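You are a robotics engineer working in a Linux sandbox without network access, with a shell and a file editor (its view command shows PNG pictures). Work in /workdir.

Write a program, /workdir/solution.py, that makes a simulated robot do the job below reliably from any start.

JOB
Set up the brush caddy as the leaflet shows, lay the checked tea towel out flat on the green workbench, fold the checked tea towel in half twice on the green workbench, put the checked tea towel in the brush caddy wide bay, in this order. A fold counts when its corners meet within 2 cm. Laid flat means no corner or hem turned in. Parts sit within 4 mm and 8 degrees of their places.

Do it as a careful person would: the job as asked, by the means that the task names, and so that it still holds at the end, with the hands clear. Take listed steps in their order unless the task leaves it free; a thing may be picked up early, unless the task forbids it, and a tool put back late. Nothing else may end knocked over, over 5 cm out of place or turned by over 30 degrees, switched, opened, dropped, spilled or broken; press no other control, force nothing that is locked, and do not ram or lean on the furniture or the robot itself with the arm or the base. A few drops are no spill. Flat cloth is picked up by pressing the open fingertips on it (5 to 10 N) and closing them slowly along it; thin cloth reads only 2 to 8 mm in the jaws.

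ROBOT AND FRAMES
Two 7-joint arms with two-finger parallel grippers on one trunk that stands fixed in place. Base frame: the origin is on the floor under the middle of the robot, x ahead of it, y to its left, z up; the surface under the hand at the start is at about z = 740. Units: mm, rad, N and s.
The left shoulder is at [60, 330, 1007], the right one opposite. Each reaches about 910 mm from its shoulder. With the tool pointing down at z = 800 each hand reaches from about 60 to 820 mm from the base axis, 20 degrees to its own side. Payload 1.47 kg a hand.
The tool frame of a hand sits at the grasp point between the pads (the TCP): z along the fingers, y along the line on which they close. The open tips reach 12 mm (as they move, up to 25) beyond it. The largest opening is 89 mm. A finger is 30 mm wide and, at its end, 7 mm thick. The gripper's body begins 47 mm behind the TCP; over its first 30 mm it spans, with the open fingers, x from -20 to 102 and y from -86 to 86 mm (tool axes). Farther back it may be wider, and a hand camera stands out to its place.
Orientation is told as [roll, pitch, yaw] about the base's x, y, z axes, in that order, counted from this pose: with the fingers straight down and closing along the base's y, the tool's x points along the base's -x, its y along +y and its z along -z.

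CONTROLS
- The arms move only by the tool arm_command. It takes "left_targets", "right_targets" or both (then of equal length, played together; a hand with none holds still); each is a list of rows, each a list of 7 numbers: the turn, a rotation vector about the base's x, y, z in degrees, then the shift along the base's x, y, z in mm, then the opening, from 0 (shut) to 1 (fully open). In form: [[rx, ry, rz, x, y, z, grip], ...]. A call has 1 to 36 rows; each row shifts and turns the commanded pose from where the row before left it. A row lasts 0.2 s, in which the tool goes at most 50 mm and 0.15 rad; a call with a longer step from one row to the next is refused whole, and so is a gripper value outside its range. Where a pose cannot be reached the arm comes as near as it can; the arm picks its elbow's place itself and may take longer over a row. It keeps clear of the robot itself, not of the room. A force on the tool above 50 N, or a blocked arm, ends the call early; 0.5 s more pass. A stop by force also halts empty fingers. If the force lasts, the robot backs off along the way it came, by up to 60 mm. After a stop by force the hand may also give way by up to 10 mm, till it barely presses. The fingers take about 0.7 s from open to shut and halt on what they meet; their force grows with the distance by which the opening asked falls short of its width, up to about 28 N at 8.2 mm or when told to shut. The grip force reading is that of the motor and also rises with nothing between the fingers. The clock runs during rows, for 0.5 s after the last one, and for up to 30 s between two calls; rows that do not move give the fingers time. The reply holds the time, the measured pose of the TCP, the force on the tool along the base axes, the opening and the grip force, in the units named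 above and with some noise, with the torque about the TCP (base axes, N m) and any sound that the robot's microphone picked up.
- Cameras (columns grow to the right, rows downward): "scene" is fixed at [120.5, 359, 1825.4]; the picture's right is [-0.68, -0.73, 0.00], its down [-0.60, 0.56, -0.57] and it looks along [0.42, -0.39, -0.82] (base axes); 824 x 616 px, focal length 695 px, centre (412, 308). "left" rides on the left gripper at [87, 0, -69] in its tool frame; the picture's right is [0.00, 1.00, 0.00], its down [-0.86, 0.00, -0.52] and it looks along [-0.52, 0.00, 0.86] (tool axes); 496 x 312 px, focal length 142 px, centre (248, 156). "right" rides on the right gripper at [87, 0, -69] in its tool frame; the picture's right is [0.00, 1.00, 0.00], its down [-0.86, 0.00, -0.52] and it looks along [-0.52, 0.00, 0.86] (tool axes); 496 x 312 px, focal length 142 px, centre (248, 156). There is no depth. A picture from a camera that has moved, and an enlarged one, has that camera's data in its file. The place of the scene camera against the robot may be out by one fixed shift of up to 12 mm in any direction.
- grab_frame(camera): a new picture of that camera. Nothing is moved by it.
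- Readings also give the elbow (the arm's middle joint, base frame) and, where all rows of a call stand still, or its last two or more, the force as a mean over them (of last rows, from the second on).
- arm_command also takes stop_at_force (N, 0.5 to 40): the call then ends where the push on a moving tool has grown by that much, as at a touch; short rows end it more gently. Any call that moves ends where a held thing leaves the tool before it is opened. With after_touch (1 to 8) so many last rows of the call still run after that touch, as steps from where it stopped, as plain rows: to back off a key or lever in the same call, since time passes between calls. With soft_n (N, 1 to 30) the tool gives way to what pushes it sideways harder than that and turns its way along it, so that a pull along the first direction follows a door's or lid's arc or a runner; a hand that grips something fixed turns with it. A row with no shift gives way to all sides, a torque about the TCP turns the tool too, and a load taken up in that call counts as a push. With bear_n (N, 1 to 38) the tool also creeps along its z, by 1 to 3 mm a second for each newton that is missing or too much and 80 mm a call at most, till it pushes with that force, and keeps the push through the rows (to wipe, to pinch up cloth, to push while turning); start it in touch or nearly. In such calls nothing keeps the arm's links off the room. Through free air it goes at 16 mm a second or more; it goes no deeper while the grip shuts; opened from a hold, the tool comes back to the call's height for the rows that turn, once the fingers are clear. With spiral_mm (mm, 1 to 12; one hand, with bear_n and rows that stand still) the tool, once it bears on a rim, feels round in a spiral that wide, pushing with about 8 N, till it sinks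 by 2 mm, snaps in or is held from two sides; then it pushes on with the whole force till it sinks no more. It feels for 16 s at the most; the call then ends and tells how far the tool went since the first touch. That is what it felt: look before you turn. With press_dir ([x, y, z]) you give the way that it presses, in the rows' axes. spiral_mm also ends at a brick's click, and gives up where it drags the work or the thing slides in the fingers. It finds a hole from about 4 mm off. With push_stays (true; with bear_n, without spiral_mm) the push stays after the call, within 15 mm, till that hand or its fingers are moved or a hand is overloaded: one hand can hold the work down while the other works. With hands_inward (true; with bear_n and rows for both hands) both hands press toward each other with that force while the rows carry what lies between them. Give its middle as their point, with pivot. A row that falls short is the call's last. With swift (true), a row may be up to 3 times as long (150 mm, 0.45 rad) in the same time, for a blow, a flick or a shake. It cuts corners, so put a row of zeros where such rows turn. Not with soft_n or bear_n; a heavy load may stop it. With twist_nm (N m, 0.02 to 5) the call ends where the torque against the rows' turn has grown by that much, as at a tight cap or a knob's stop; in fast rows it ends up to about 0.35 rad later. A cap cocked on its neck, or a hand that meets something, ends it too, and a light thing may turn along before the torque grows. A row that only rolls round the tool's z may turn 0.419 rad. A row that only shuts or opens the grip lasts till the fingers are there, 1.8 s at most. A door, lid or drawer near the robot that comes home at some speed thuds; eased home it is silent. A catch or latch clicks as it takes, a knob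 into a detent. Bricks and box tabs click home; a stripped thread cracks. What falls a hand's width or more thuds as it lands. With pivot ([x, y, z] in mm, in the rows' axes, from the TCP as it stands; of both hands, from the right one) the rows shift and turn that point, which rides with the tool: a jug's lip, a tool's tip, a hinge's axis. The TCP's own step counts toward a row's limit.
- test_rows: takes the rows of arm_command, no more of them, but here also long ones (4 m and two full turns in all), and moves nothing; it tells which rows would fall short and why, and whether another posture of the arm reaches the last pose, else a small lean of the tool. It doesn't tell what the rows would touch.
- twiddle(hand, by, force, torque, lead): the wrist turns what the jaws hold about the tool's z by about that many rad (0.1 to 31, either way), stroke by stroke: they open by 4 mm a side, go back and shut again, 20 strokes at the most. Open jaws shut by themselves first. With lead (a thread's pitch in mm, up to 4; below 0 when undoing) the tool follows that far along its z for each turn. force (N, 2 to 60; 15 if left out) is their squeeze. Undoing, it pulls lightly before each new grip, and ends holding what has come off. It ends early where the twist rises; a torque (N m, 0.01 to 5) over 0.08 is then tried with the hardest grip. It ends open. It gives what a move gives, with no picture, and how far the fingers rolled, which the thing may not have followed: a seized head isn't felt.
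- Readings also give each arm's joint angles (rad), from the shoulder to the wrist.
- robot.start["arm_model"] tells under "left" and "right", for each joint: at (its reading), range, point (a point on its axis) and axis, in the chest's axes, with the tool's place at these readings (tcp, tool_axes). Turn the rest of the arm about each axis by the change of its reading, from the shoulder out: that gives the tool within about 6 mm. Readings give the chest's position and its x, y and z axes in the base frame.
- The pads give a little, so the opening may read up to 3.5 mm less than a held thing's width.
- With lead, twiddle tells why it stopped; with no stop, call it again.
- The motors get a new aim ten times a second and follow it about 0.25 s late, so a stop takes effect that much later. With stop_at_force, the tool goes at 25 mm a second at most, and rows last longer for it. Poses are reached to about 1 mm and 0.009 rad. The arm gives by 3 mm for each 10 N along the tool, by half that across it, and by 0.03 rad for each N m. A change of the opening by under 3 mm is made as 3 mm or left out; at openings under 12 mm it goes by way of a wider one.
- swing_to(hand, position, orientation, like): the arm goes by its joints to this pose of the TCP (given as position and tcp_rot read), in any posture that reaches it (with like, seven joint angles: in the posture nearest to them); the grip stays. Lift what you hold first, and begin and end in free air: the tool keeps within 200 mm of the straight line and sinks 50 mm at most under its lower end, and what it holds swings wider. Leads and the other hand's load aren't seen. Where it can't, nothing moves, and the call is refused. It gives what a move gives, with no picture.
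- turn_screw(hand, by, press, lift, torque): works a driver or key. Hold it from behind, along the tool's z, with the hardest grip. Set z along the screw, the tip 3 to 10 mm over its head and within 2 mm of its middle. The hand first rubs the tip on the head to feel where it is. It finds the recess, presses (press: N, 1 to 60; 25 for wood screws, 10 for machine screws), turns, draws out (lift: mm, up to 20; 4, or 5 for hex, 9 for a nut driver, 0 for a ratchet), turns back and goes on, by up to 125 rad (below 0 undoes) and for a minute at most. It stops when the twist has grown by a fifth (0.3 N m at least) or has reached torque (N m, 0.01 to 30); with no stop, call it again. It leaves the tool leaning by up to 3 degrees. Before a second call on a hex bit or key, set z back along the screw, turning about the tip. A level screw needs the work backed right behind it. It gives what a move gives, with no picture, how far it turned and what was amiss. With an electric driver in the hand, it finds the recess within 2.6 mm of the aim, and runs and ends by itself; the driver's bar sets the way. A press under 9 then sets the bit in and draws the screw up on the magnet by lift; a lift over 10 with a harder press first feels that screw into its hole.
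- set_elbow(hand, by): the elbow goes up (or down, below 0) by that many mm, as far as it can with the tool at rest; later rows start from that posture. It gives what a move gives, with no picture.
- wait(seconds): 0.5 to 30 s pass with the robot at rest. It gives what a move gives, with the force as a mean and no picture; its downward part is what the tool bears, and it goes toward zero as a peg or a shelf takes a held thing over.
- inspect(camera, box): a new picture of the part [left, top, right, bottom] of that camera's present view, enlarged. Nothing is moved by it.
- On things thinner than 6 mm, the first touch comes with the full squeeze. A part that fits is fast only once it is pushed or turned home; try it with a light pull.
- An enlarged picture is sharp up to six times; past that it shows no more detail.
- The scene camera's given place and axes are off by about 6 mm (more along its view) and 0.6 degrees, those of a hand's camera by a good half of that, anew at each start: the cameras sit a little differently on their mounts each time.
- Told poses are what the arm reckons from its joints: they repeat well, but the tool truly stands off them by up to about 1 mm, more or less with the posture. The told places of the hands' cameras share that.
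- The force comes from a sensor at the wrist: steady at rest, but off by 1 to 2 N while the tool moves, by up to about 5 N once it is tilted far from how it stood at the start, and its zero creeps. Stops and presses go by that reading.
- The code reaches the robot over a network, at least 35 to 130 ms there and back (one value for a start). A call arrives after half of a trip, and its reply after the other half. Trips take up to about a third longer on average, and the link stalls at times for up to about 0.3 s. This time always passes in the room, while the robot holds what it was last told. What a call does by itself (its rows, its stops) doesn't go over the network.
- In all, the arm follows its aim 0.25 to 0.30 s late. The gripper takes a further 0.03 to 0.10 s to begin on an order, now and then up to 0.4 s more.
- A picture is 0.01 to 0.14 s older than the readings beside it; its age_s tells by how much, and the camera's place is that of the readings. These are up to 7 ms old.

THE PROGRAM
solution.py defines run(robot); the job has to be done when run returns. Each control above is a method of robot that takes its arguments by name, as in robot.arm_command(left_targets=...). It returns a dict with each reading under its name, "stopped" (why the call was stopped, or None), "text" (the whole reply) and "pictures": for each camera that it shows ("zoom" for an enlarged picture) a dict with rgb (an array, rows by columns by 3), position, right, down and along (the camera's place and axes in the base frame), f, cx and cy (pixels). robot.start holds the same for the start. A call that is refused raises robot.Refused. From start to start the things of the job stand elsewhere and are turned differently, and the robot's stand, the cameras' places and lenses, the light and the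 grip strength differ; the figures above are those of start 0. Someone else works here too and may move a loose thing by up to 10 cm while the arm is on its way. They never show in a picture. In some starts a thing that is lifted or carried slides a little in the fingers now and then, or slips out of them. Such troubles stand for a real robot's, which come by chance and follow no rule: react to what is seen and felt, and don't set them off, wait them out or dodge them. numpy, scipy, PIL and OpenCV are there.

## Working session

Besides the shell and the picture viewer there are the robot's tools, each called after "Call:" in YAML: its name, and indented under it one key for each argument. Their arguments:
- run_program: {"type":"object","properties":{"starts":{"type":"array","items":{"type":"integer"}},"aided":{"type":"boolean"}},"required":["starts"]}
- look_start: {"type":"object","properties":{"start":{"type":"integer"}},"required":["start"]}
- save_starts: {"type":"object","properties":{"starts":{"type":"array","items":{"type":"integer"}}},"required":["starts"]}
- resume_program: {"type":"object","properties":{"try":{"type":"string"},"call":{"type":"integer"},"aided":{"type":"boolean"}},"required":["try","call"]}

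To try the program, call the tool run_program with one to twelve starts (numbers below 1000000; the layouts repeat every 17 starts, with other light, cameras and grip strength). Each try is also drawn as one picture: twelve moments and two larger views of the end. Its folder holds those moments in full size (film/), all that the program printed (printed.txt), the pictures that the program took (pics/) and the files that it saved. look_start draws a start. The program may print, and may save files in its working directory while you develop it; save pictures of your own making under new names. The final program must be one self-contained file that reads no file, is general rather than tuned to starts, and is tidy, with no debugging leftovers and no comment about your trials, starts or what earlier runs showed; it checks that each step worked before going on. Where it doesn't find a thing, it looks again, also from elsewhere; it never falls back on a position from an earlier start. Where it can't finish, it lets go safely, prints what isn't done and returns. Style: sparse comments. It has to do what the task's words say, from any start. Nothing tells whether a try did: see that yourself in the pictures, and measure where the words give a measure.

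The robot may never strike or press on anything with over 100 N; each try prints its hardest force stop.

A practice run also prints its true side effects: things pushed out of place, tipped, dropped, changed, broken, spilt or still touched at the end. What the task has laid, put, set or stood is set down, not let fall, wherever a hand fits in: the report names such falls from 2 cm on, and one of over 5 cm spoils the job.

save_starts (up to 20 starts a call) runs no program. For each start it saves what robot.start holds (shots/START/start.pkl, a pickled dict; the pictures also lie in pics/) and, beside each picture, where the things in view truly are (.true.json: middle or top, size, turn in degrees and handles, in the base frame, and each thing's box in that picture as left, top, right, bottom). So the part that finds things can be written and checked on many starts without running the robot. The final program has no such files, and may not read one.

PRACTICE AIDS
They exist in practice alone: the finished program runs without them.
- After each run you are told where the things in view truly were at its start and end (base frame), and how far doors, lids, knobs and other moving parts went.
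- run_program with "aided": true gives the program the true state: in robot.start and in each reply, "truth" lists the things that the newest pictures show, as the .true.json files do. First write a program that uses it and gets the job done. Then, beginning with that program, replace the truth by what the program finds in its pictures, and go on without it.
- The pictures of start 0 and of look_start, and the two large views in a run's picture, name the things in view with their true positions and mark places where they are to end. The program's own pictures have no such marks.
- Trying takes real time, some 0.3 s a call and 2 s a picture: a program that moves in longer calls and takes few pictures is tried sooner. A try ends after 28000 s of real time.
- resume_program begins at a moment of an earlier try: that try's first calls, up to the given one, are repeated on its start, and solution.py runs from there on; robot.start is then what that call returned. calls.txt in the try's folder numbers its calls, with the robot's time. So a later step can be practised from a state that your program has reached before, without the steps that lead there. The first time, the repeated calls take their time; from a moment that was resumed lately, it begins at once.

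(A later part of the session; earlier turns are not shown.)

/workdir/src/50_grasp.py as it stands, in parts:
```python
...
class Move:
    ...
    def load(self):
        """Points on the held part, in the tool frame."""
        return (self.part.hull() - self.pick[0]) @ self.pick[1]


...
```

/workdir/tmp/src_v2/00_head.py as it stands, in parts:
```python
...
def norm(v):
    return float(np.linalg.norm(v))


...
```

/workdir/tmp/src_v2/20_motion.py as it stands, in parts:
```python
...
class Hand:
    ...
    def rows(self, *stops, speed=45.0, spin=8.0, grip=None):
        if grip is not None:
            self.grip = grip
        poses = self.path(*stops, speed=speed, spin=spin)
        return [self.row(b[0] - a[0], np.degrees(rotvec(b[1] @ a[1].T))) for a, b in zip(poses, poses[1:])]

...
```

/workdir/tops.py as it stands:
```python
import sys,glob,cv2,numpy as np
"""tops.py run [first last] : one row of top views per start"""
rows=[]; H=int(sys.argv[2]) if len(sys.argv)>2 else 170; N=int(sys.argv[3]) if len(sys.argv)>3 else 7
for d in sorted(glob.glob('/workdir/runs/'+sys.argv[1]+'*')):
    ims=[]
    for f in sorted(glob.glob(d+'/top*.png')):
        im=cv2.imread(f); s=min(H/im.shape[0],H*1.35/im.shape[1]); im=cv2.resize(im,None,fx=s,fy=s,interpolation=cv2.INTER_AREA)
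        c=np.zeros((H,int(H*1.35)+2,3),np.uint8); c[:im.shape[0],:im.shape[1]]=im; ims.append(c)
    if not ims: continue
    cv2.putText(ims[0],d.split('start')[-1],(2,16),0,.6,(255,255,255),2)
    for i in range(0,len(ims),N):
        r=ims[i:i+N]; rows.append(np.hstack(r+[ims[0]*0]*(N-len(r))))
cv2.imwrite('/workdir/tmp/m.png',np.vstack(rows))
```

```bash
cd /workdir && cat src/60_towel_seen.py && cat exp/g0.py exp/g3.py exp/h0.py
```

```text
# ---------------------------------------------------------------- seeing the towel

class Plan:
    """Pictures laid out on a level plane at 1 mm a pixel; rows run along -x and columns along -y."""

    def __init__(self, views, low, high, z):
        self.origin = np.array(high, float)
        rows, cols = np.ceil(self.origin - low).astype(int)
        self.xy = self.origin - np.stack(np.mgrid[:rows, :cols], -1)
        points = np.concatenate([self.xy, np.full((rows, cols, 1), z)], -1)
        total, weight = np.zeros((rows, cols, 3), np.float32), np.zeros((rows, cols), np.float32)
        for view in views:
            uv = view.project(points).astype(np.float32)
            border = np.minimum(uv, np.float32([view.width - 1, view.height - 1]) - uv).min(-1)
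            w = np.clip(border / 10, 0, 1)
            total += w[..., None] * cv2.remap(view.rgb, uv[..., 0], uv[..., 1], cv2.INTER_LINEAR)
            weight += w
        self.seen = weight > 0.05
        self.rgb = total / np.maximum(weight, 1e-3)[..., None]

    def sample(self, image, xy):
        index = self.origin - np.asarray(xy, float)
        return ndimage.map_coordinates(image, [index[..., 0], index[..., 1]], order=1, mode="nearest")


def disc(radius):
    return cv2.getStructuringElement(cv2.MORPH_ELLIPSE, (2 * radius + 1,) * 2)


def fit_line(points):
    centre = points.mean(0)
    _, s, vt = np.linalg.svd(points - centre, full_matrices=False)
    along = vt[0] * np.sign(vt[0] @ (points[-1] - points[0]))
    return centre, along, s[1] / np.sqrt(len(points))


def crossing(p, u, q, v):
    return p + u * np.linalg.solve(np.array([u, -v]).T, q - p)[0]


class Corner:
    def __init__(self, tip, hems, score):
        self.tip, self.hems, self.score = tip, hems, score
        self.inward = unit(hems[0] + hems[1])


class Cloth:
    """The towel as seen from above: its outline and the corners that lie free."""

    def __init__(self, plan, allowed):
        self.plan = plan
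        green, self.blue = chroma(cv2.GaussianBlur(plan.rgb, (0, 0), 0.8))
        allowed = allowed & plan.seen
        bench = allowed & (green > 0.6 * np.percentile(green[allowed], 70))
        level, cast = np.median(green[bench]), np.median(self.blue[bench])
        self.grey = np.log(cv2.GaussianBlur(plan.rgb[..., 0], (0, 0), 0.8) + 6)
        checks = self.blue - ndimage.median_filter(self.blue[::4, ::4], 9).repeat(4, 0).repeat(4, 1)[
            :green.shape[0], :green.shape[1]] > 0.22
        mask = allowed & (green < 0.42 * level) & (self.blue > cast - 0.75)
        mask = cv2.morphologyEx(np.uint8(mask), cv2.MORPH_OPEN, disc(2))
        labels, n = ndimage.label(cv2.morphologyEx(mask, cv2.MORPH_CLOSE, disc(2)))
        votes = np.bincount(labels[checks & (ndimage.binary_erosion(mask, iterations=3))], minlength=n + 1)
        votes[0] = 0
        self.found = votes.max() > 150
        if not self.found:
            return
        self.mask = ndimage.binary_fill_holes(labels == votes.argmax())
        self.area = float(self.mask.sum())
        self.centre = plan.xy[self.mask].mean(0)
        self.outline = self.trace()
        self.corners = self.find_corners()

    def trace(self):
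        """The outline, anticlockwise, a point each millimetre."""
        contour = max(cv2.findContours(np.uint8(self.mask), cv2.RETR_EXTERNAL, cv2.CHAIN_APPROX_NONE)[0], key=len)
        points = ndimage.gaussian_filter1d(self.plan.origin - contour[:, 0, ::-1], 1.5, axis=0, mode="wrap")
        if cv2.contourArea(np.float32(points), True) < 0:
            points = points[::-1]
        points = np.vstack([points, points[:1]])
        run = np.r_[0, np.cumsum(np.linalg.norm(np.diff(points, axis=0), axis=1))]
        steps = np.arange(0, run[-1], 1.0)
        return np.stack([np.interp(steps, run, points[:, 0]), np.interp(steps, run, points[:, 1])], 1)

    def weave(self, tip, hems, size=30):
        """How well the checks near a corner run along its two hems, from -1 to 1."""
        a, b = np.mgrid[3:size + 3, 3:size + 3]
        patch = self.plan.sample(self.grey, tip + a[..., None] * hems[0] + b[..., None] * hems[1])
        slope = np.gradient(patch, axis=0) + 1j * np.gradient(patch, axis=1)
        return float(np.real(slope ** 4 / (np.abs(slope) ** 2 + 1e-9)).sum() / (np.abs(slope) ** 2).sum())

    def find_corners(self):
        line, n = self.outline, len(self.outline)
        before, after = line - np.roll(line, 12, 0), np.roll(line, -12, 0) - line
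        bend = np.degrees(np.arctan2(before[:, 0] * after[:, 1] - before[:, 1] * after[:, 0], (before * after).sum(1)))
        corners = []
        for i in np.flatnonzero((bend > 50) & (bend == ndimage.maximum_filter1d(bend, 25, mode="wrap"))):
            (p, u, e0), (q, v, e1) = (fit_line(line[(i + s * np.arange(4, 30)) % n]) for s in (1, -1))
            angle = np.degrees(np.arccos(u @ v))
            if not 45 < angle < 130:
                continue
            tip = crossing(p, u, q, v)
            score = self.weave(tip, (u, v)) - abs(angle - 90) / 70 - 0.2 * (e0 + e1) - max(0, norm(tip - line[i]) - 3) / 12
            corners.append(Corner(tip if norm(tip - line[i]) < 6 else line[i], (u, v), score))
        return sorted(corners, key=lambda c: -c.score)

    def corner_near(self, xy, within):
        near = [c for c in self.corners if norm(c.tip - xy) < within]
        return max(near, key=lambda c: c.score - norm(c.tip - xy) / (2 * within)) if near else None

    def point(self, way):
        """The tip that lies farthest that way, and the direction from it into the cloth."""
        tip = self.outline[np.argmax(self.outline @ way)]
        corner = self.corner_near(tip, 12)
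        if corner and corner.score > -0.4:
            return corner.tip, corner.inward
        return tip, unit(self.plan.xy[self.mask & (np.linalg.norm(self.plan.xy - tip, axis=-1) < 45)].mean(0) - tip)

    def box(self):
        """The middle, the long direction (to the left), the length and the width of the rectangle round it."""
        centre, size, angle = cv2.minAreaRect(np.float32(self.outline))
        along = direction(angle + 90 * (size[1] > size[0]))
        return np.array(centre), along * np.sign(along[1]), max(size), min(size)

    def quad(self):
        """The four lines that fit the outline, as their crossings: far left, near left, near right, far right."""
        n = len(self.outline)
        ends = [np.argmax(self.outline @ direction(heading(self.box()[1]) % 90 // 45 * -90 + heading(self.box()[1]) % 90 + a))
                for a in (45, 135, 225, 315)]
        sides = []
        for a, b in zip(ends, np.roll(ends, -1)):
            length = max((b - a) % n, 10)
            sides.append(fit_line(self.outline[(a + np.arange(length // 10, length - length // 10)) % n])[:2])
        return np.array([crossing(*sides[k - 1], *sides[k]) if abs(sides[k - 1][1] @ sides[k][1]) < 0.9 else self.outline[ends[k]]
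                         for k in range(4)])

    @property
    def axes(self):
        """The directions of the weave: the one that is nearest to ahead, and the one to its left."""
        slope = (np.gradient(self.grey, axis=0) + 1j * np.gradient(self.grey, axis=1))[ndimage.binary_erosion(self.mask, iterations=4)]
        ahead = direction(np.degrees(np.angle((slope ** 4 / (np.abs(slope) ** 2 + 1e-9)).sum())) / 4)
        return ahead, perp(ahead)

    def four(self):
        """The likeliest corners of a towel that lies open: far left, near left, near right, far right."""
        corners = []
        for angle in heading(self.axes[0]) + np.array([45, 135, 225, 315]):
            way = direction(angle)
            tip, inward = self.point(way)
            near = [c for c in self.corners if c.score > -0.5 and (tip - c.tip) @ way < 35 and c.inward @ way < -0.5
                    and unit(c.tip - self.centre) @ way > 0.9]
            corners.append(near[0] if near else Corner(tip, [inward] * 2, -1.0))
        return corners

    def gap(self, xy):
        return float(np.linalg.norm(self.outline - xy, axis=1).min())

    def farthest_from(self, xy):
        return self.outline[np.argmax(np.linalg.norm(self.outline - xy, axis=1))]



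def guard(fn):
    def run(robot):
        try: fn(robot)
        except Exception as e:
            import traceback
            print("FAILED",repr(e)); log("FAILED",repr(e)); log(traceback.format_exc())
    return run
def begin(robot):
    if robot.start['clock']>1:
        rig,S,R=load_state(robot); robot.start['pictures']={k:robot.grab_frame(camera=k)['pictures'][k] for k in ('left','right')}
    else:
        rig=Rig(robot); S=Scene(rig); A=Assembly(S); R=Room(S)
        print("LEFT", A.run())
        R.make(); save_state(S,R)
    return rig,S,R,Towel(S)
def mark(rig,name):
    log("MARK",name,rig.reply['clock']); TRUTH['label']=name
def opened(): return TRUTH['checked tea towel']['lies_open']
def spread(T,until):
    last=None; rig=T.rig; ops=[]
    while rig.reply['clock']<until:
      try:
        cl=T.look(); share=cl.area/WIDTH/LENGTH
        if share>0.6:
            F=cl.four(); sc=[c.score for c in F]
            log("FOUR",share,np.array(sc),[int(norm(a.tip-b.tip)) for a,b in zip(F,F[1:]+F[:1])])
            if share>=0.965 and min(sc)>-0.05 or share>0.94 and min(sc)>-0.2 and len(ops)>=3: return cl
            bad=[c for c in F if c.score<-0.35]
            if len(ops)<2:
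                far=len(ops)==0; ops.append('s'); mark(rig,'sfar' if far else 'snear'); T.smooth_hem(cl,far); continue
            if len(ops)<5 and not bad:
                far=len(ops)%2==0; ops.append('s'); mark(rig,'sfar' if far else 'snear'); T.smooth_hem(cl,far); continue
            if len(bad)==1 and 'f' not in ops and which()%2:
                ops+=['f']; mark(rig,'flap'); T.flap(bad[0]); continue
            if ops[-1]=='f' and len(ops)<5:
                ops.append('s'); k=int(np.argmin(sc)); mark(rig,'sfar' if k in (0,3) else 'snear'); T.smooth_hem(cl,k in (0,3)); continue
            near,far=min(sc[1],sc[2])-(norm(F[1].tip-F[2].tip)<270),min(sc[0],sc[3])-(norm(F[0].tip-F[3].tip)<270)
            ops=[]; last='hang'
            if near>-0.35 and near>far-0.3:
                mark(rig,'toward'); T.take_corners(F[1],F[2]); T.lay_toward(T.hang()); continue
            if far>-0.35:
                mark(rig,'away'); T.take_far_corners(F[0],F[3]); T.lay_away(T.hang(90)); continue
        ops=[]
        head=cl.point(direction(100))[0]; tail=cl.farthest_from(head)
        if last=='kite' and norm(head-tail)>372:
            last='tri'; mark(rig,'tri'); T.lay_triangle(cl); T.take_side_corner(); mark(rig,'first'); T.lay_toward(T.hang())
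            continue
        if last=='kite': c=Corner(cl.point(unit(tail-head))[0],[cl.point(unit(tail-head))[1]]*2,0)
        else:
            good=[c for c in cl.corners if c.score>-0.4] or cl.corners[:1]
            c=min(good,key=lambda c:c.tip[1])
        last='kite'; mark(rig,'kite'); T.lay_kite(c)
      except Failed as e:
        log("TROUBLE",e); last=None; T.let_go()
def close(T,xy,h=230):
    hand=T.right; hand.travel(*eye_at(at(xy,BENCH+h),tool(180,-13))); TRUTH['tag']='close'
    zoom(hand,at(xy,BENCH)+grid([-90,90],[-100,100],0),5); TRUTH['tag']=''; true_towel()
@guard
def run(robot):
    rig,S,R,T=begin(robot)
    until=rig.reply['clock']+420
    cl=spread(T,until)
    if cl is None: return
    mark(rig,'fold1'); T.fold_across(np.array([c.tip for c in cl.four()])); cl=T.look()
    c=cl.box()[0]; close(T,c+[0,80]); close(T,c-[0,80])
    mark(rig,'fold2'); T.fold_along(cl); cl=T.look(); close(T,cl.centre)
    mark(rig,'restore'); R.restore(); T.park_left(); cl=T.look()
    mark(rig,'stow'); T.stow(cl); close(T,S.caddy.point([Caddy.BAY,0,0])[:2],330)
def corners(T,label=''):
    T.rig.picture("scene",[400,100,824,416]); t=TRUTH['checked tea towel']; C=np.array(t['own_corners'])
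    print(label,C.astype(int).tolist(),t['lies_open'],np.linalg.norm(C-np.roll(C,-1,0),axis=1).round().tolist()); return C
def scene_zoom(T,p,half=70):
    v=View(T.rig.robot.start['pictures']['scene']) if 'pictures' in T.rig.robot.start and 'scene' in T.rig.robot.start['pictures'] else T.rig.picture('scene')
    u=v.project(np.array(p,float)); return T.rig.picture('scene',[u[0]-half,u[1]-half*.75,u[0]+half,u[1]+half*.75])
def whip(T,hands,by,times,hold=1):
    T.rig.play({h:[h.row(np.array(by)/2/hold)]*hold+([h.row(-np.array(by)/hold)]*hold+[h.row(np.array(by)/hold)]*hold)*times+[h.row(-np.array(by)/2/hold)]*hold+[h.row()]*5 for h in hands},swift=True)
def peek(T,xy,h=200):
    hand=T.right; T.rise(hand,125); hand.grip=FULL_OPENING; hand.travel(*hand.leaning(*eye_at(at(xy+[0,0],BENCH+h),tool(180,-13)),at(xy,BENCH+h)))
    zoom(hand,at(xy,BENCH)+grid([-40,40],[-50,50],0),5)
def sweep(T,tip,inward,start=60,by=80,force=4):
    hand=T.right; xy=tip+start*inward
    yaws=sorted((heading(inward)+s for s in (-90,90)),key=lambda yaw:abs(wrap(yaw-hand.bearing(xy)+180)))
    R=T.stance(hand,[xy,xy-by/2*inward],yaws,by); T.hover(hand,xy,R,0); T.touch(hand,xy,R,25)
    outward=-at(unit(R[:2,1]),0)*np.sign(R[:2,1]@inward); rows=[hand.row()]; n=int(by/8)
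    for hand.grip in np.linspace(0,by,n+1)[1:]: rows.append(hand.row(by/n/2*outward))
    hand.play(rows+[hand.row()]*2,bear_n=force,press_dir=DOWN); hand.move(hand.p+60*UP)
def pat(T,xy,yaw,secs,force=8):
    hand=T.right; R=T.stance(hand,[xy],[yaw,yaw+180],0); T.hover(hand,xy,R,0); T.touch(hand,xy,R,30)
    hand.play([hand.row()]*3,bear_n=force,press_dir=DOWN,push_stays=True); T.rig.wait(secs); corners(T,'  pressed'); hand.move(hand.p+60*UP)
def sweep2(T,hinge,inward,start,end,secs,force=6):
    hand=T.right; xy=hinge+start*inward; by=start-end
    yaws=sorted((heading(inward)+s for s in (-90,90)),key=lambda yaw:abs(wrap(yaw-hand.bearing(xy)+180)))
    R=T.stance(hand,[xy,xy-by/2*inward],yaws,by); T.hover(hand,xy,R,0); T.touch(hand,xy,R,25)
    outward=-at(unit(R[:2,1]),0)*np.sign(R[:2,1]@inward); n=int(by/8); grips=np.linspace(0,by,n+1)[1:]
    for part in np.array_split(grips,3):
        rows=[]
        for hand.grip in part: rows.append(hand.row(by/n/2*outward))
        hand.play(rows+[hand.row()],bear_n=force,press_dir=DOWN,push_stays=True); corners(T,'  at %d z%.1f open %.0f'%(hand.grip,hand.p[2],hand.opening))
    T.rig.wait(secs); corners(T,'  held'); zoom(hand,at(hinge,BENCH)+grid([-40,40],[-50,50],0),5); hand.move(hand.p+60*UP)
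def watch(T,p):
    hand=T.left
    zoom(hand,np.array(p,float)+grid([-45,45],[-45,45],[-25,25]),5)
def side(T,p,r=130): zoom(T.left,np.array(p,float)+grid([-r,r],[-r,r],[-r*.7,r*.7]),5)
def ridge(T): zoom(T.right,T.right.p+grid([0,110],[-80,80],[-30,10]),5)
def lay2(T,ROLL=25):
    hand=T.right; end,R=T.home+[130,-195],tool(180)
    hand.move(at(hand.p,BENCH+215),(at(end-[0,250],BENCH+215),R),speed=25); corners(T,'air'); print(hand.opening)
    hand.move(*[at(end-[0,back],BENCH+TIP+height) for back,height in ((250,165),(230,125),(120,85),(30,36),(0,12))],(at(end,BENCH+8)-TIP*tool(180,0,ROLL)[:,2],tool(180,0,ROLL)),speed=20)
    corners(T,'laid'); hand.set_grip(24,3); hand.move(hand.p-25*hand.R[:,2],hand.p+100*UP,speed=25)
    C=corners(T,'done'); print(np.linalg.norm(C[:,None]-C,axis=-1).round())
def scoop2(T,hand,edge,inward,depth,yaw,force=10):
    opening=depth+6; xy=edge+inward*(opening/2-6); R=turn(at(perp(inward),0),-3)@tool(yaw)
    T.hover(hand,xy,R,opening); T.touch(hand,xy,R,20); rows=[hand.row()]*2
    for hand.grip in np.linspace(opening,14,9)[1:]: rows.append(hand.row(at(inward,0)*(opening-14)/16))
    hand.play(rows+hand.grip_rows(0)+[hand.row()]*2,bear_n=force,press_dir=DOWN); print('scoop',hand.opening,hand.p)
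def glide(T,hinge,out,h=6,start=48,end=8):
    hand=T.right; a,b=hinge-start*out,hinge+end*out
    yaws=sorted((heading(out)+s for s in (-90,90)),key=lambda yaw:abs(wrap(yaw-hand.bearing(a)+180)))
    R=T.stance(hand,[a,b],yaws,0); T.hover(hand,a,R,0); T.touch(hand,a,R,25); z=hand.p[2]
    hand.move(at(a,z+2),at(a+15*out,z+2),at(hinge-12*out,z+h),at(b,z+h),speed=8)
```

```bash
cd /workdir && ls runs | sed 's/_start.*//' | uniq -c | awk '{printf "%s:%s ",$2,$1}'; echo; cat > tmp/kinks.py <<'E'
import glob,json,numpy as np,sys
# for open towels: which own corner is short?
cnt=np.zeros(4,int); n=0; rows=[]
for f in sorted(glob.glob('runs/0[345]*_start*/plan*.json')):
    d=json.load(open(f)); t=d.get('truth')
    if not t or t['lies_open']<0.93: continue
    C=np.array(t['own_corners']); L=np.linalg.norm(C[:,:2]-np.roll(C[:,:2],-1,0),axis=1)
    rows.append((f,d['label'],t['lies_open'],L.round().astype(int).tolist(),(C[:,2]-740).round().astype(int).tolist()))
print(len(rows))
for r in rows: print(r[0][5:-5],*r[1:])
E
python3 tmp/kinks.py | head -150
```

```text
002:1 003:1 004:3 005:4 006:1 007:1 008:4 009:1 010:1 011:1 012:1 013:8 014:1 015:4 016:1 017:1 018:8 019:3 020:1 021:6 022:6 023:6 024:2 025:12 026:8 027:4 028:4 029:12 030:1 031:1 032:1 033:1 034:1 035:1 036:1 037:1 038:1 039:1 040:1 041:1 042:1 043:1 044:1 045:4 046:1 047:1 048:12 049:12 050:1 051:1 052:1 053:1 054:1 055:1 056:1 057:1 058:1 059:1 060:1 061:1 062:1 063:1 064:1 065:1 066:1 067:1 068:1 069:1 070:1 071:1 
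22
048_start13/plan07 toward 0.93 [281, 301, 278, 307] [3, 3, 1, 9]
048_start2/plan07 toward 0.94 [276, 305, 292, 297] [4, 4, 1, 1]
048_start3/plan07 toward 0.96 [293, 300, 286, 307] [3, 20, 1, 2]
048_start8/plan06 toward 0.93 [279, 312, 269, 309] [4, 4, 7, 9]
049_start0/plan05 sfar 0.99 [292, 306, 295, 310] [1, 11, 2, 2]
049_start1/plan05 first 0.94 [276, 311, 289, 299] [5, 21, 1, 2]
049_start1/plan06 sfar 0.99 [288, 310, 295, 306] [4, 23, 1, 2]
049_start12/plan05 sfar 0.98 [290, 308, 292, 313] [13, 7, 7, 2]
049_start13/plan05 sfar 0.98 [293, 312, 295, 311] [13, 1, 4, 1]
049_start2/plan05 sfar 0.96 [294, 313, 274, 300] [3, 1, 1, 1]
049_start3/plan10 snear 0.97 [296, 312, 270, 279] [2, 10, 5, 1]
049_start4/plan10 sfar 0.93 [250, 292, 284, 303] [17, 3, 1, 5]
049_start4/plan11 snear 0.97 [259, 295, 294, 312] [10, 5, 1, 8]
049_start6/plan09 snear 0.95 [294, 317, 267, 305] [6, 1, 1, 1]
049_start6/plan10 sfar 0.99 [296, 318, 292, 309] [4, 1, 1, 1]
049_start7/plan11 sfar 0.96 [292, 312, 292, 309] [7, 1, 7, 1]
049_start8/plan04 first 0.93 [295, 299, 253, 285] [1, 1, 1, 1]
049_start8/plan05 sfar 0.98 [295, 313, 261, 292] [1, 1, 1, 1]
049_start8/plan06 snear 0.98 [296, 308, 274, 291] [1, 1, 1, 1]
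052_start8/plan01  0.98 [296, 308, 274, 291] [1, 1, 1, 1]
053_start8/plan01  0.98 [296, 308, 274, 291] [1, 1, 1, 1]
054_start8/plan01  0.98 [296, 308, 274, 291] [1, 1, 1, 1]
```

```bash
cd /workdir && cat > tmp/kinks.py <<'E'
import glob,json,numpy as np,sys
rows=[]
for f in sorted(glob.glob('runs/04[89]_start*/plan*.json'),key=lambda f:(f[5:8],int(f.split('start')[1].split('/')[0]),f)):
    d=json.load(open(f)); t=d.get('truth')
    if not t: continue
    C=np.array(t['own_corners']); L=np.linalg.norm(C[:,:2]-np.roll(C[:,:2],-1,0),axis=1)
    rows.append((f,d['label'],t['lies_open'],L.round().astype(int).tolist(),(C[:,2]-740).round().astype(int).tolist()))
for r in rows:
    if r[0][5:8]=='049': print(r[0][9:-5],*r[1:])
E
python3 tmp/kinks.py; cat tmp/pt.py tmp/tops.py; cat src/57_room.py
```

```text
start0/plan01  0.2 [105, 122, 168, 75] [1, 1, 1, 8]
start0/plan02 kite 0.49 [168, 270, 289, 237] [5, 1, 4, 1]
start0/plan03 tri 0.46 [254, 260, 287, 260] [4, 1, 21, 1]
start0/plan04 first 0.91 [286, 286, 282, 298] [1, 10, 4, 4]
start0/plan05 sfar 0.99 [292, 306, 295, 310] [1, 11, 2, 2]
start0/plan06 fold1 0.51 [292, 9, 297, 3] [2, 15, 4, 1]
start0/plan07 fold2 0.22 [43, 42, 29, 16] [1, 1, 1, 1]
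start0/plan08 restore 0.22 [43, 42, 29, 16] [1, 1, 1, 1]
start1/plan01  0.18 [118, 116, 180, 42] [1, 2, 1, 41]
start1/plan02 kite 0.34 [87, 263, 100, 230] [2, 3, 3, 13]
start1/plan03 kite 0.48 [250, 181, 210, 234] [2, 1, 1, 3]
start1/plan04 tri 0.46 [236, 244, 266, 278] [12, 1, 6, 11]
start1/plan05 first 0.94 [276, 311, 289, 299] [5, 21, 1, 2]
start1/plan06 sfar 0.99 [288, 310, 295, 306] [4, 23, 1, 2]
start1/plan07 fold1 0.52 [7, 310, 4, 312] [6, 25, 1, 1]
start1/plan08 fold2 0.29 [20, 34, 23, 24] [3, 1, 2, 13]
start1/plan09 restore 0.29 [20, 34, 23, 24] [3, 1, 2, 13]
start2/plan01  0.2 [120, 119, 189, 56] [1, 1, 1, 21]
start2/plan02 kite 0.4 [188, 239, 283, 150] [12, 3, 4, 32]
start2/plan03 tri 0.46 [269, 278, 279, 306] [7, 1, 9, 1]
start2/plan04 first 0.89 [295, 303, 265, 283] [4, 1, 1, 1]
start2/plan05 sfar 0.96 [294, 313, 274, 300] [3, 1, 1, 1]
start2/plan06 fold1 0.53 [294, 27, 293, 37] [3, 1, 3, 5]
start2/plan07 fold2 0.31 [25, 112, 116, 180] [6, 6, 1, 18]
start2/plan08 restore 0.31 [25, 112, 116, 180] [6, 6, 1, 18]
start3/plan01  0.18 [112, 110, 172, 57] [1, 1, 1, 7]
start3/plan02 kite 0.24 [105, 178, 196, 89] [1, 1, 1, 2]
start3/plan03 kite 0.42 [247, 145, 214, 261] [1, 5, 6, 1]
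start3/plan04 tri 0.4 [277, 174, 261, 236] [7, 2, 15, 1]
start3/plan05 first 0.53 [255, 150, 238, 226] [1, 30, 10, 2]
start3/plan06 kite 0.46 [200, 237, 244, 174] [1, 3, 15, 8]
start3/plan07 tri 0.46 [237, 289, 243, 252] [1, 22, 20, 1]
start3/plan08 first 0.86 [285, 295, 241, 254] [6, 7, 9, 1]
start3/plan09 sfar 0.9 [291, 305, 246, 257] [2, 10, 9, 1]
start3/plan10 snear 0.97 [296, 312, 270, 279] [2, 10, 5, 1]
start3/plan11 flap 0.84 [295, 308, 204, 247] [2, 8, 5, 3]
start3/plan12 sfar 0.84 [295, 308, 204, 247] [2, 8, 5, 3]
start4/plan01  0.16 [118, 107, 167, 49] [1, 1, 1, 31]
start4/plan02 kite 0.4 [108, 274, 151, 228] [4, 1, 1, 1]
start4/plan03 tri 0.44 [267, 240, 187, 292] [10, 11, 3, 1]
start4/plan04 first 0.62 [212, 242, 148, 218] [18, 1, 20, 1]
start4/plan05 sfar 0.74 [249, 250, 205, 220] [12, 1, 1, 1]
start4/plan06 snear 0.89 [255, 303, 222, 266] [12, 1, 1, 1]
start4/plan07 kite 0.43 [233, 188, 190, 248] [10, 1, 6, 1]
start4/plan08 tri 0.47 [242, 278, 240, 281] [18, 2, 18, 28]
start4/plan09 first 0.82 [214, 274, 283, 285] [8, 3, 1, 4]
start4/plan10 sfar 0.93 [250, 292, 284, 303] [17, 3, 1, 5]
start4/plan11 snear 0.97 [259, 295, 294, 312] [10, 5, 1, 8]
start6/plan01  0.18 [105, 101, 167, 44] [1, 1, 1, 26]
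start6/plan02 kite 0.49 [108, 305, 198, 206] [3, 1, 10, 10]
start6/plan03 tri 0.47 [291, 284, 212, 304] [5, 3, 16, 5]
start6/plan04 first 0.71 [226, 286, 226, 264] [5, 7, 3, 1]
start6/plan05 sfar 0.71 [226, 286, 226, 264] [5, 7, 3, 1]
start6/plan06 snear 0.79 [241, 301, 244, 305] [5, 1, 4, 1]
start6/plan07 away 0.82 [212, 314, 244, 302] [16, 2, 2, 2]
start6/plan08 sfar 0.84 [255, 316, 237, 305] [8, 2, 2, 3]
start6/plan09 snear 0.95 [294, 317, 267, 305] [6, 1, 1, 1]
start6/plan10 sfar 0.99 [296, 318, 292, 309] [4, 1, 1, 1]
start6/plan11 fold1 0.51 [4, 319, 11, 310] [7, 2, 3, 3]
start6/plan12 fold2 0.27 [5, 26, 16, 12] [14, 7, 5, 5]
start6/plan13 restore 0.27 [5, 26, 16, 12] [14, 7, 5, 5]
start7/plan01  0.19 [144, 102, 100, 170] [1, 1, 1, 8]
start7/plan02 kite 0.34 [61, 189, 75, 305] [18, 2, 1, 1]
start7/plan03 kite 0.33 [248, 128, 79, 297] [16, 13, 1, 12]
start7/plan04 tri 0.36 [229, 233, 131, 298] [26, 1, 6, 11]
start7/plan05 first 0.68 [236, 265, 122, 290] [15, 1, 1, 4]
start7/plan06 sfar 0.73 [210, 278, 143, 311] [17, 1, 1, 3]
start7/plan07 snear 0.73 [263, 277, 126, 296] [5, 1, 1, 5]
start7/plan08 kite 0.45 [223, 217, 245, 157] [22, 8, 2, 3]
start7/plan09 tri 0.46 [252, 286, 275, 302] [19, 11, 15, 1]
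start7/plan10 first 0.88 [288, 303, 283, 291] [10, 1, 9, 7]
start7/plan11 sfar 0.96 [292, 312, 292, 309] [7, 1, 7, 1]
start8/plan01  0.2 [118, 118, 170, 79] [1, 1, 1, 2]
start8/plan02 kite 0.32 [151, 243, 229, 169] [8, 1, 10, 1]
start8/plan03 tri 0.46 [247, 263, 242, 254] [19, 1, 9, 1]
start8/plan04 first 0.93 [295, 299, 253, 285] [1, 1, 1, 1]
start8/plan05 sfar 0.98 [295, 313, 261, 292] [1, 1, 1, 1]
start8/plan06 snear 0.98 [296, 308, 274, 291] [1, 1, 1, 1]
start8/plan07 away 0.87 [293, 246, 274, 234] [6, 1, 1, 1]
start8/plan08 sfar 0.89 [295, 256, 273, 237] [4, 2, 1, 1]
start8/plan09 snear 0.9 [293, 261, 273, 239] [2, 1, 1, 1]
start8/plan10 away 0.79 [288, 216, 273, 176] [1, 1, 1, 1]
start8/plan11 sfar 0.79 [294, 227, 272, 180] [1, 1, 1, 1]
start10/plan01  0.21 [122, 108, 155, 82] [1, 1, 3, 37]
start10/plan02 kite 0.47 [166, 291, 287, 190] [4, 3, 1, 3]
start10/plan03 tri 0.46 [250, 262, 234, 253] [11, 1, 11, 4]
start10/plan04 first 0.76 [167, 289, 210, 227] [8, 1, 1, 2]
start10/plan05 sfar 0.82 [170, 296, 223, 246] [2, 1, 1, 2]
start10/plan06 snear 0.82 [162, 293, 242, 249] [1, 1, 1, 1]
start10/plan07 kite 0.44 [188, 195, 123, 281] [9, 2, 1, 17]
start10/plan08 tri 0.48 [178, 287, 221, 239] [21, 11, 19, 1]
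start10/plan09 tri 0.36 [134, 287, 225, 196] [1, 11, 1, 1]
start10/plan10 kite 0.38 [261, 186, 180, 270] [2, 9, 4, 11]
start10/plan11 tri 0.43 [235, 280, 262, 275] [11, 9, 9, 12]
start10/plan12 first 0.82 [266, 236, 282, 274] [1, 3, 1, 1]
start12/plan01  0.18 [110, 111, 156, 57] [1, 1, 1, 39]
start12/plan02 kite 0.47 [121, 289, 196, 210] [3, 7, 1, 1]
start12/plan03 tri 0.45 [283, 289, 231, 306] [4, 9, 9, 2]
start12/plan04 first 0.79 [272, 290, 231, 307] [16, 6, 4, 1]
start12/plan05 sfar 0.98 [290, 308, 292, 313] [13, 7, 7, 2]
start12/plan06 fold1 0.49 [4, 314, 6, 309] [17, 1, 1, 9]
start12/plan07 fold2 0.26 [5, 27, 5, 24] [20, 5, 8, 1]
start12/plan08 restore 0.26 [5, 27, 5, 24] [20, 5, 8, 1]
start13/plan01  0.18 [114, 112, 153, 65] [1, 1, 1, 34]
start13/plan02 kite 0.42 [120, 294, 212, 187] [1, 1, 1, 17]
start13/plan03 tri 0.47 [263, 288, 204, 289] [26, 6, 7, 4]
start13/plan04 first 0.86 [290, 284, 255, 311] [14, 1, 8, 1]
start13/plan05 sfar 0.98 [293, 312, 295, 311] [13, 1, 4, 1]
start13/plan06 fold1 0.49 [1, 317, 6, 311] [16, 3, 1, 4]
start13/plan07 fold2 0.33 [166, 78, 95, 42] [17, 5, 1, 1]
start13/plan08 restore 0.33 [166, 78, 95, 42] [17, 5, 1, 1]
start15/plan01  0.19 [126, 98, 170, 110] [1, 1, 1, 3]
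start15/plan02 kite 0.43 [74, 211, 191, 256] [2, 1, 1, 3]
start15/plan03 kite 0.37 [217, 140, 153, 82] [1, 5, 3, 8]
start15/plan04 kite 0.49 [252, 161, 245, 153] [1, 16, 1, 2]
start15/plan05 tri 0.42 [246, 264, 192, 254] [1, 1, 4, 30]
start15/plan06 first 0.21 [145, 137, 46, 51] [13, 1, 14, 38]
start15/plan07 kite 0.3 [171, 96, 50, 270] [9, 16, 3, 1]
start15/plan08 kite 0.36 [196, 195, 122, 299] [15, 1, 8, 15]
start15/plan09 tri 0.48 [243, 277, 217, 298] [29, 1, 16, 1]
start15/plan10 first 0.68 [188, 251, 239, 249] [13, 1, 1, 1]
start15/plan11 sfar 0.68 [188, 251, 239, 249] [13, 1, 1, 1]
start15/plan12 snear 0.85 [207, 288, 247, 276] [11, 1, 4, 1]
import sys,glob,cv2,numpy as np
"""pt.py dir indices : pictures (by index, skipping start pics) plus all tops"""
d='runs/'+sys.argv[1]
fs=[f for f in sorted(glob.glob(d+'/pics/*.png')) if '/000_' not in f]
idx=[int(t) for t in sys.argv[2].split(',') if t]
W,Hh=400,300; ims=[]
def fit(im):
    s=min(W/im.shape[1],Hh/im.shape[0]); im=cv2.resize(im,None,fx=s,fy=s,interpolation=cv2.INTER_AREA); return np.pad(im,((0,Hh-im.shape[0]),(0,W-im.shape[1]),(0,0)))
for i in idx:
    if i<len(fs): im=fit(cv2.imread(fs[i])); cv2.putText(im,str(i),(2,18),0,.7,(0,255,255),2); ims.append(im)
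for f in sorted(glob.glob(d+'/top*.png')): ims.append(fit(cv2.imread(f)[:, :600]))
cols=min(4,len(ims)); ims+=[ims[0]*0]*(-len(ims)%cols)
cv2.imwrite('tmp/m.png',np.vstack([np.hstack(ims[k:k+cols]) for k in range(0,len(ims),cols)])); print(len(fs))
import cv2,numpy as np,glob,sys
fs=[f for d in sys.argv[1:] for f in sorted(glob.glob('runs/%s/top*.png'%d))]
ims=[cv2.imread(f)[:,:520] for f in fs]; ims+=[ims[0]*0]*(-len(ims)%4 if len(ims)>4 else 0)
cv2.imwrite('tmp/m.png',np.vstack([np.hstack(ims[k:k+4]) for k in range(0,len(ims),4)]))
# ---------------------------------------------------------------- making room

class Room:
    """Slides the caddy and the board to the left, to make room for the towel, and back again."""
    SIDE = -190.0
    # Where each is gripped, the tool's yaw against its own and the width between the fingers.
    HOLDS = {"caddy": ((-153, 0, 14 + TIP), 90, 4), "board": ((-50, 14, 16 + TIP), 180, 34)}

    def __init__(self, scene):
        self.scene = scene
        self.moved = dict.fromkeys(self.HOLDS, 0.0)

    def find(self, name):
        scene = self.scene
        for _ in range(3):
            thing, hand = getattr(scene, name), scene.use(scene.rig.right)
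            if thing:
                look_down(hand, thing.point([0, 0, 0]), 330, hand.bearing(thing.xy) + 180)
                view = close_view(hand, thing.point(grid([-155, 155], [-80, 80], 20)), 20)
                seen, share = thing.fitted([view], 8.0, 2.0, 0.5)
                log("ROOM", name, share, seen.xy, seen.yaw, seen.xy - thing.xy)  # DEV
                if share > 0.28:
                    setattr(scene, name, seen)
                    return seen
            scene.survey()
        raise Failed(f"the {name} is not to be seen")

    def slide(self, name, thing, by):
        local, yaw, width = self.HOLDS[name]
        p = thing.point(local)
        poses = [(hand, tool(thing.yaw + yaw + flip)) for hand in self.scene.rig.hands.values() for flip in (0, 180)]
        others = np.array([b for other in self.scene.furniture() if other is not thing for b in other.blocks()]
                          + [block(self.scene.caddy.point([95, 0, 0]), (55, 95), BENCH + 155, self.scene.caddy.yaw)])
        poses = [(hand, R) for hand, R in poses if abs(wrap(split_pose(R)[1] - hand.bearing(p))) > 35
                 and all(hand.reaches(p + shift, R) for shift in ([0, by, 0], [0, by, 150], [0, 0, 150], [0, 0, 0]))]
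        if not poses:
            raise Failed(f"the {name} is out of reach")
        hand, R = max(poses, key=lambda pose: min(clearance(p + gripper(width + 20) @ pose[1].T, others), 30)
                      - abs(norm(p[:2] - pose[0].chain.shoulder[:2]) - 450) / 20)
        self.scene.use(hand).move(hand.leaning(at(hand.p, max(hand.p[2], CRUISE)), hand.R, hand.p), grip=width + 20)
        hand.travel(*hand.leaning(at(p, CRUISE), R, p))
        hand.move((p + 40 * UP, R))
        if not hand.move(p, stop_at_force=4):
            hand.set_grip(max(width - 9, 0))
            if width - 4 < hand.opening < width + 4:
                hand.shift([0, by, 0], speed=12)
                self.moved[name] += hand.p[1] - p[1]
                thing.xy = thing.xy + (hand.p - p)[:2]
            hand.set_grip(width + 20, 2)
        hand.move(hand.p + 50 * UP, hand.leaning(at(hand.p, CRUISE), R, hand.p))

    def arrange(self, wanted):
        for name in self.HOLDS:
            for _ in range(4):
                thing = self.find(name)
                by = wanted(name, thing)
                if abs(by) < 12:
                    break
                self.slide(name, thing, by)
            else:
                raise Failed(f"the {name} does not move")

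    def make(self):
        def wanted(name, thing):
            u, v, du, dv, _ = thing.SOLID[0]
            ys = thing.point(grid([-du, du], [-dv, dv], 0))[:, 1]
            return max(min(self.SIDE + 50 * (name == "caddy") - ys.min(), self.scene.left_edge - 8 - ys.max()), 0)

        self.arrange(wanted)

    def restore(self):
        self.arrange(lambda name, thing: -self.moved[name])
```

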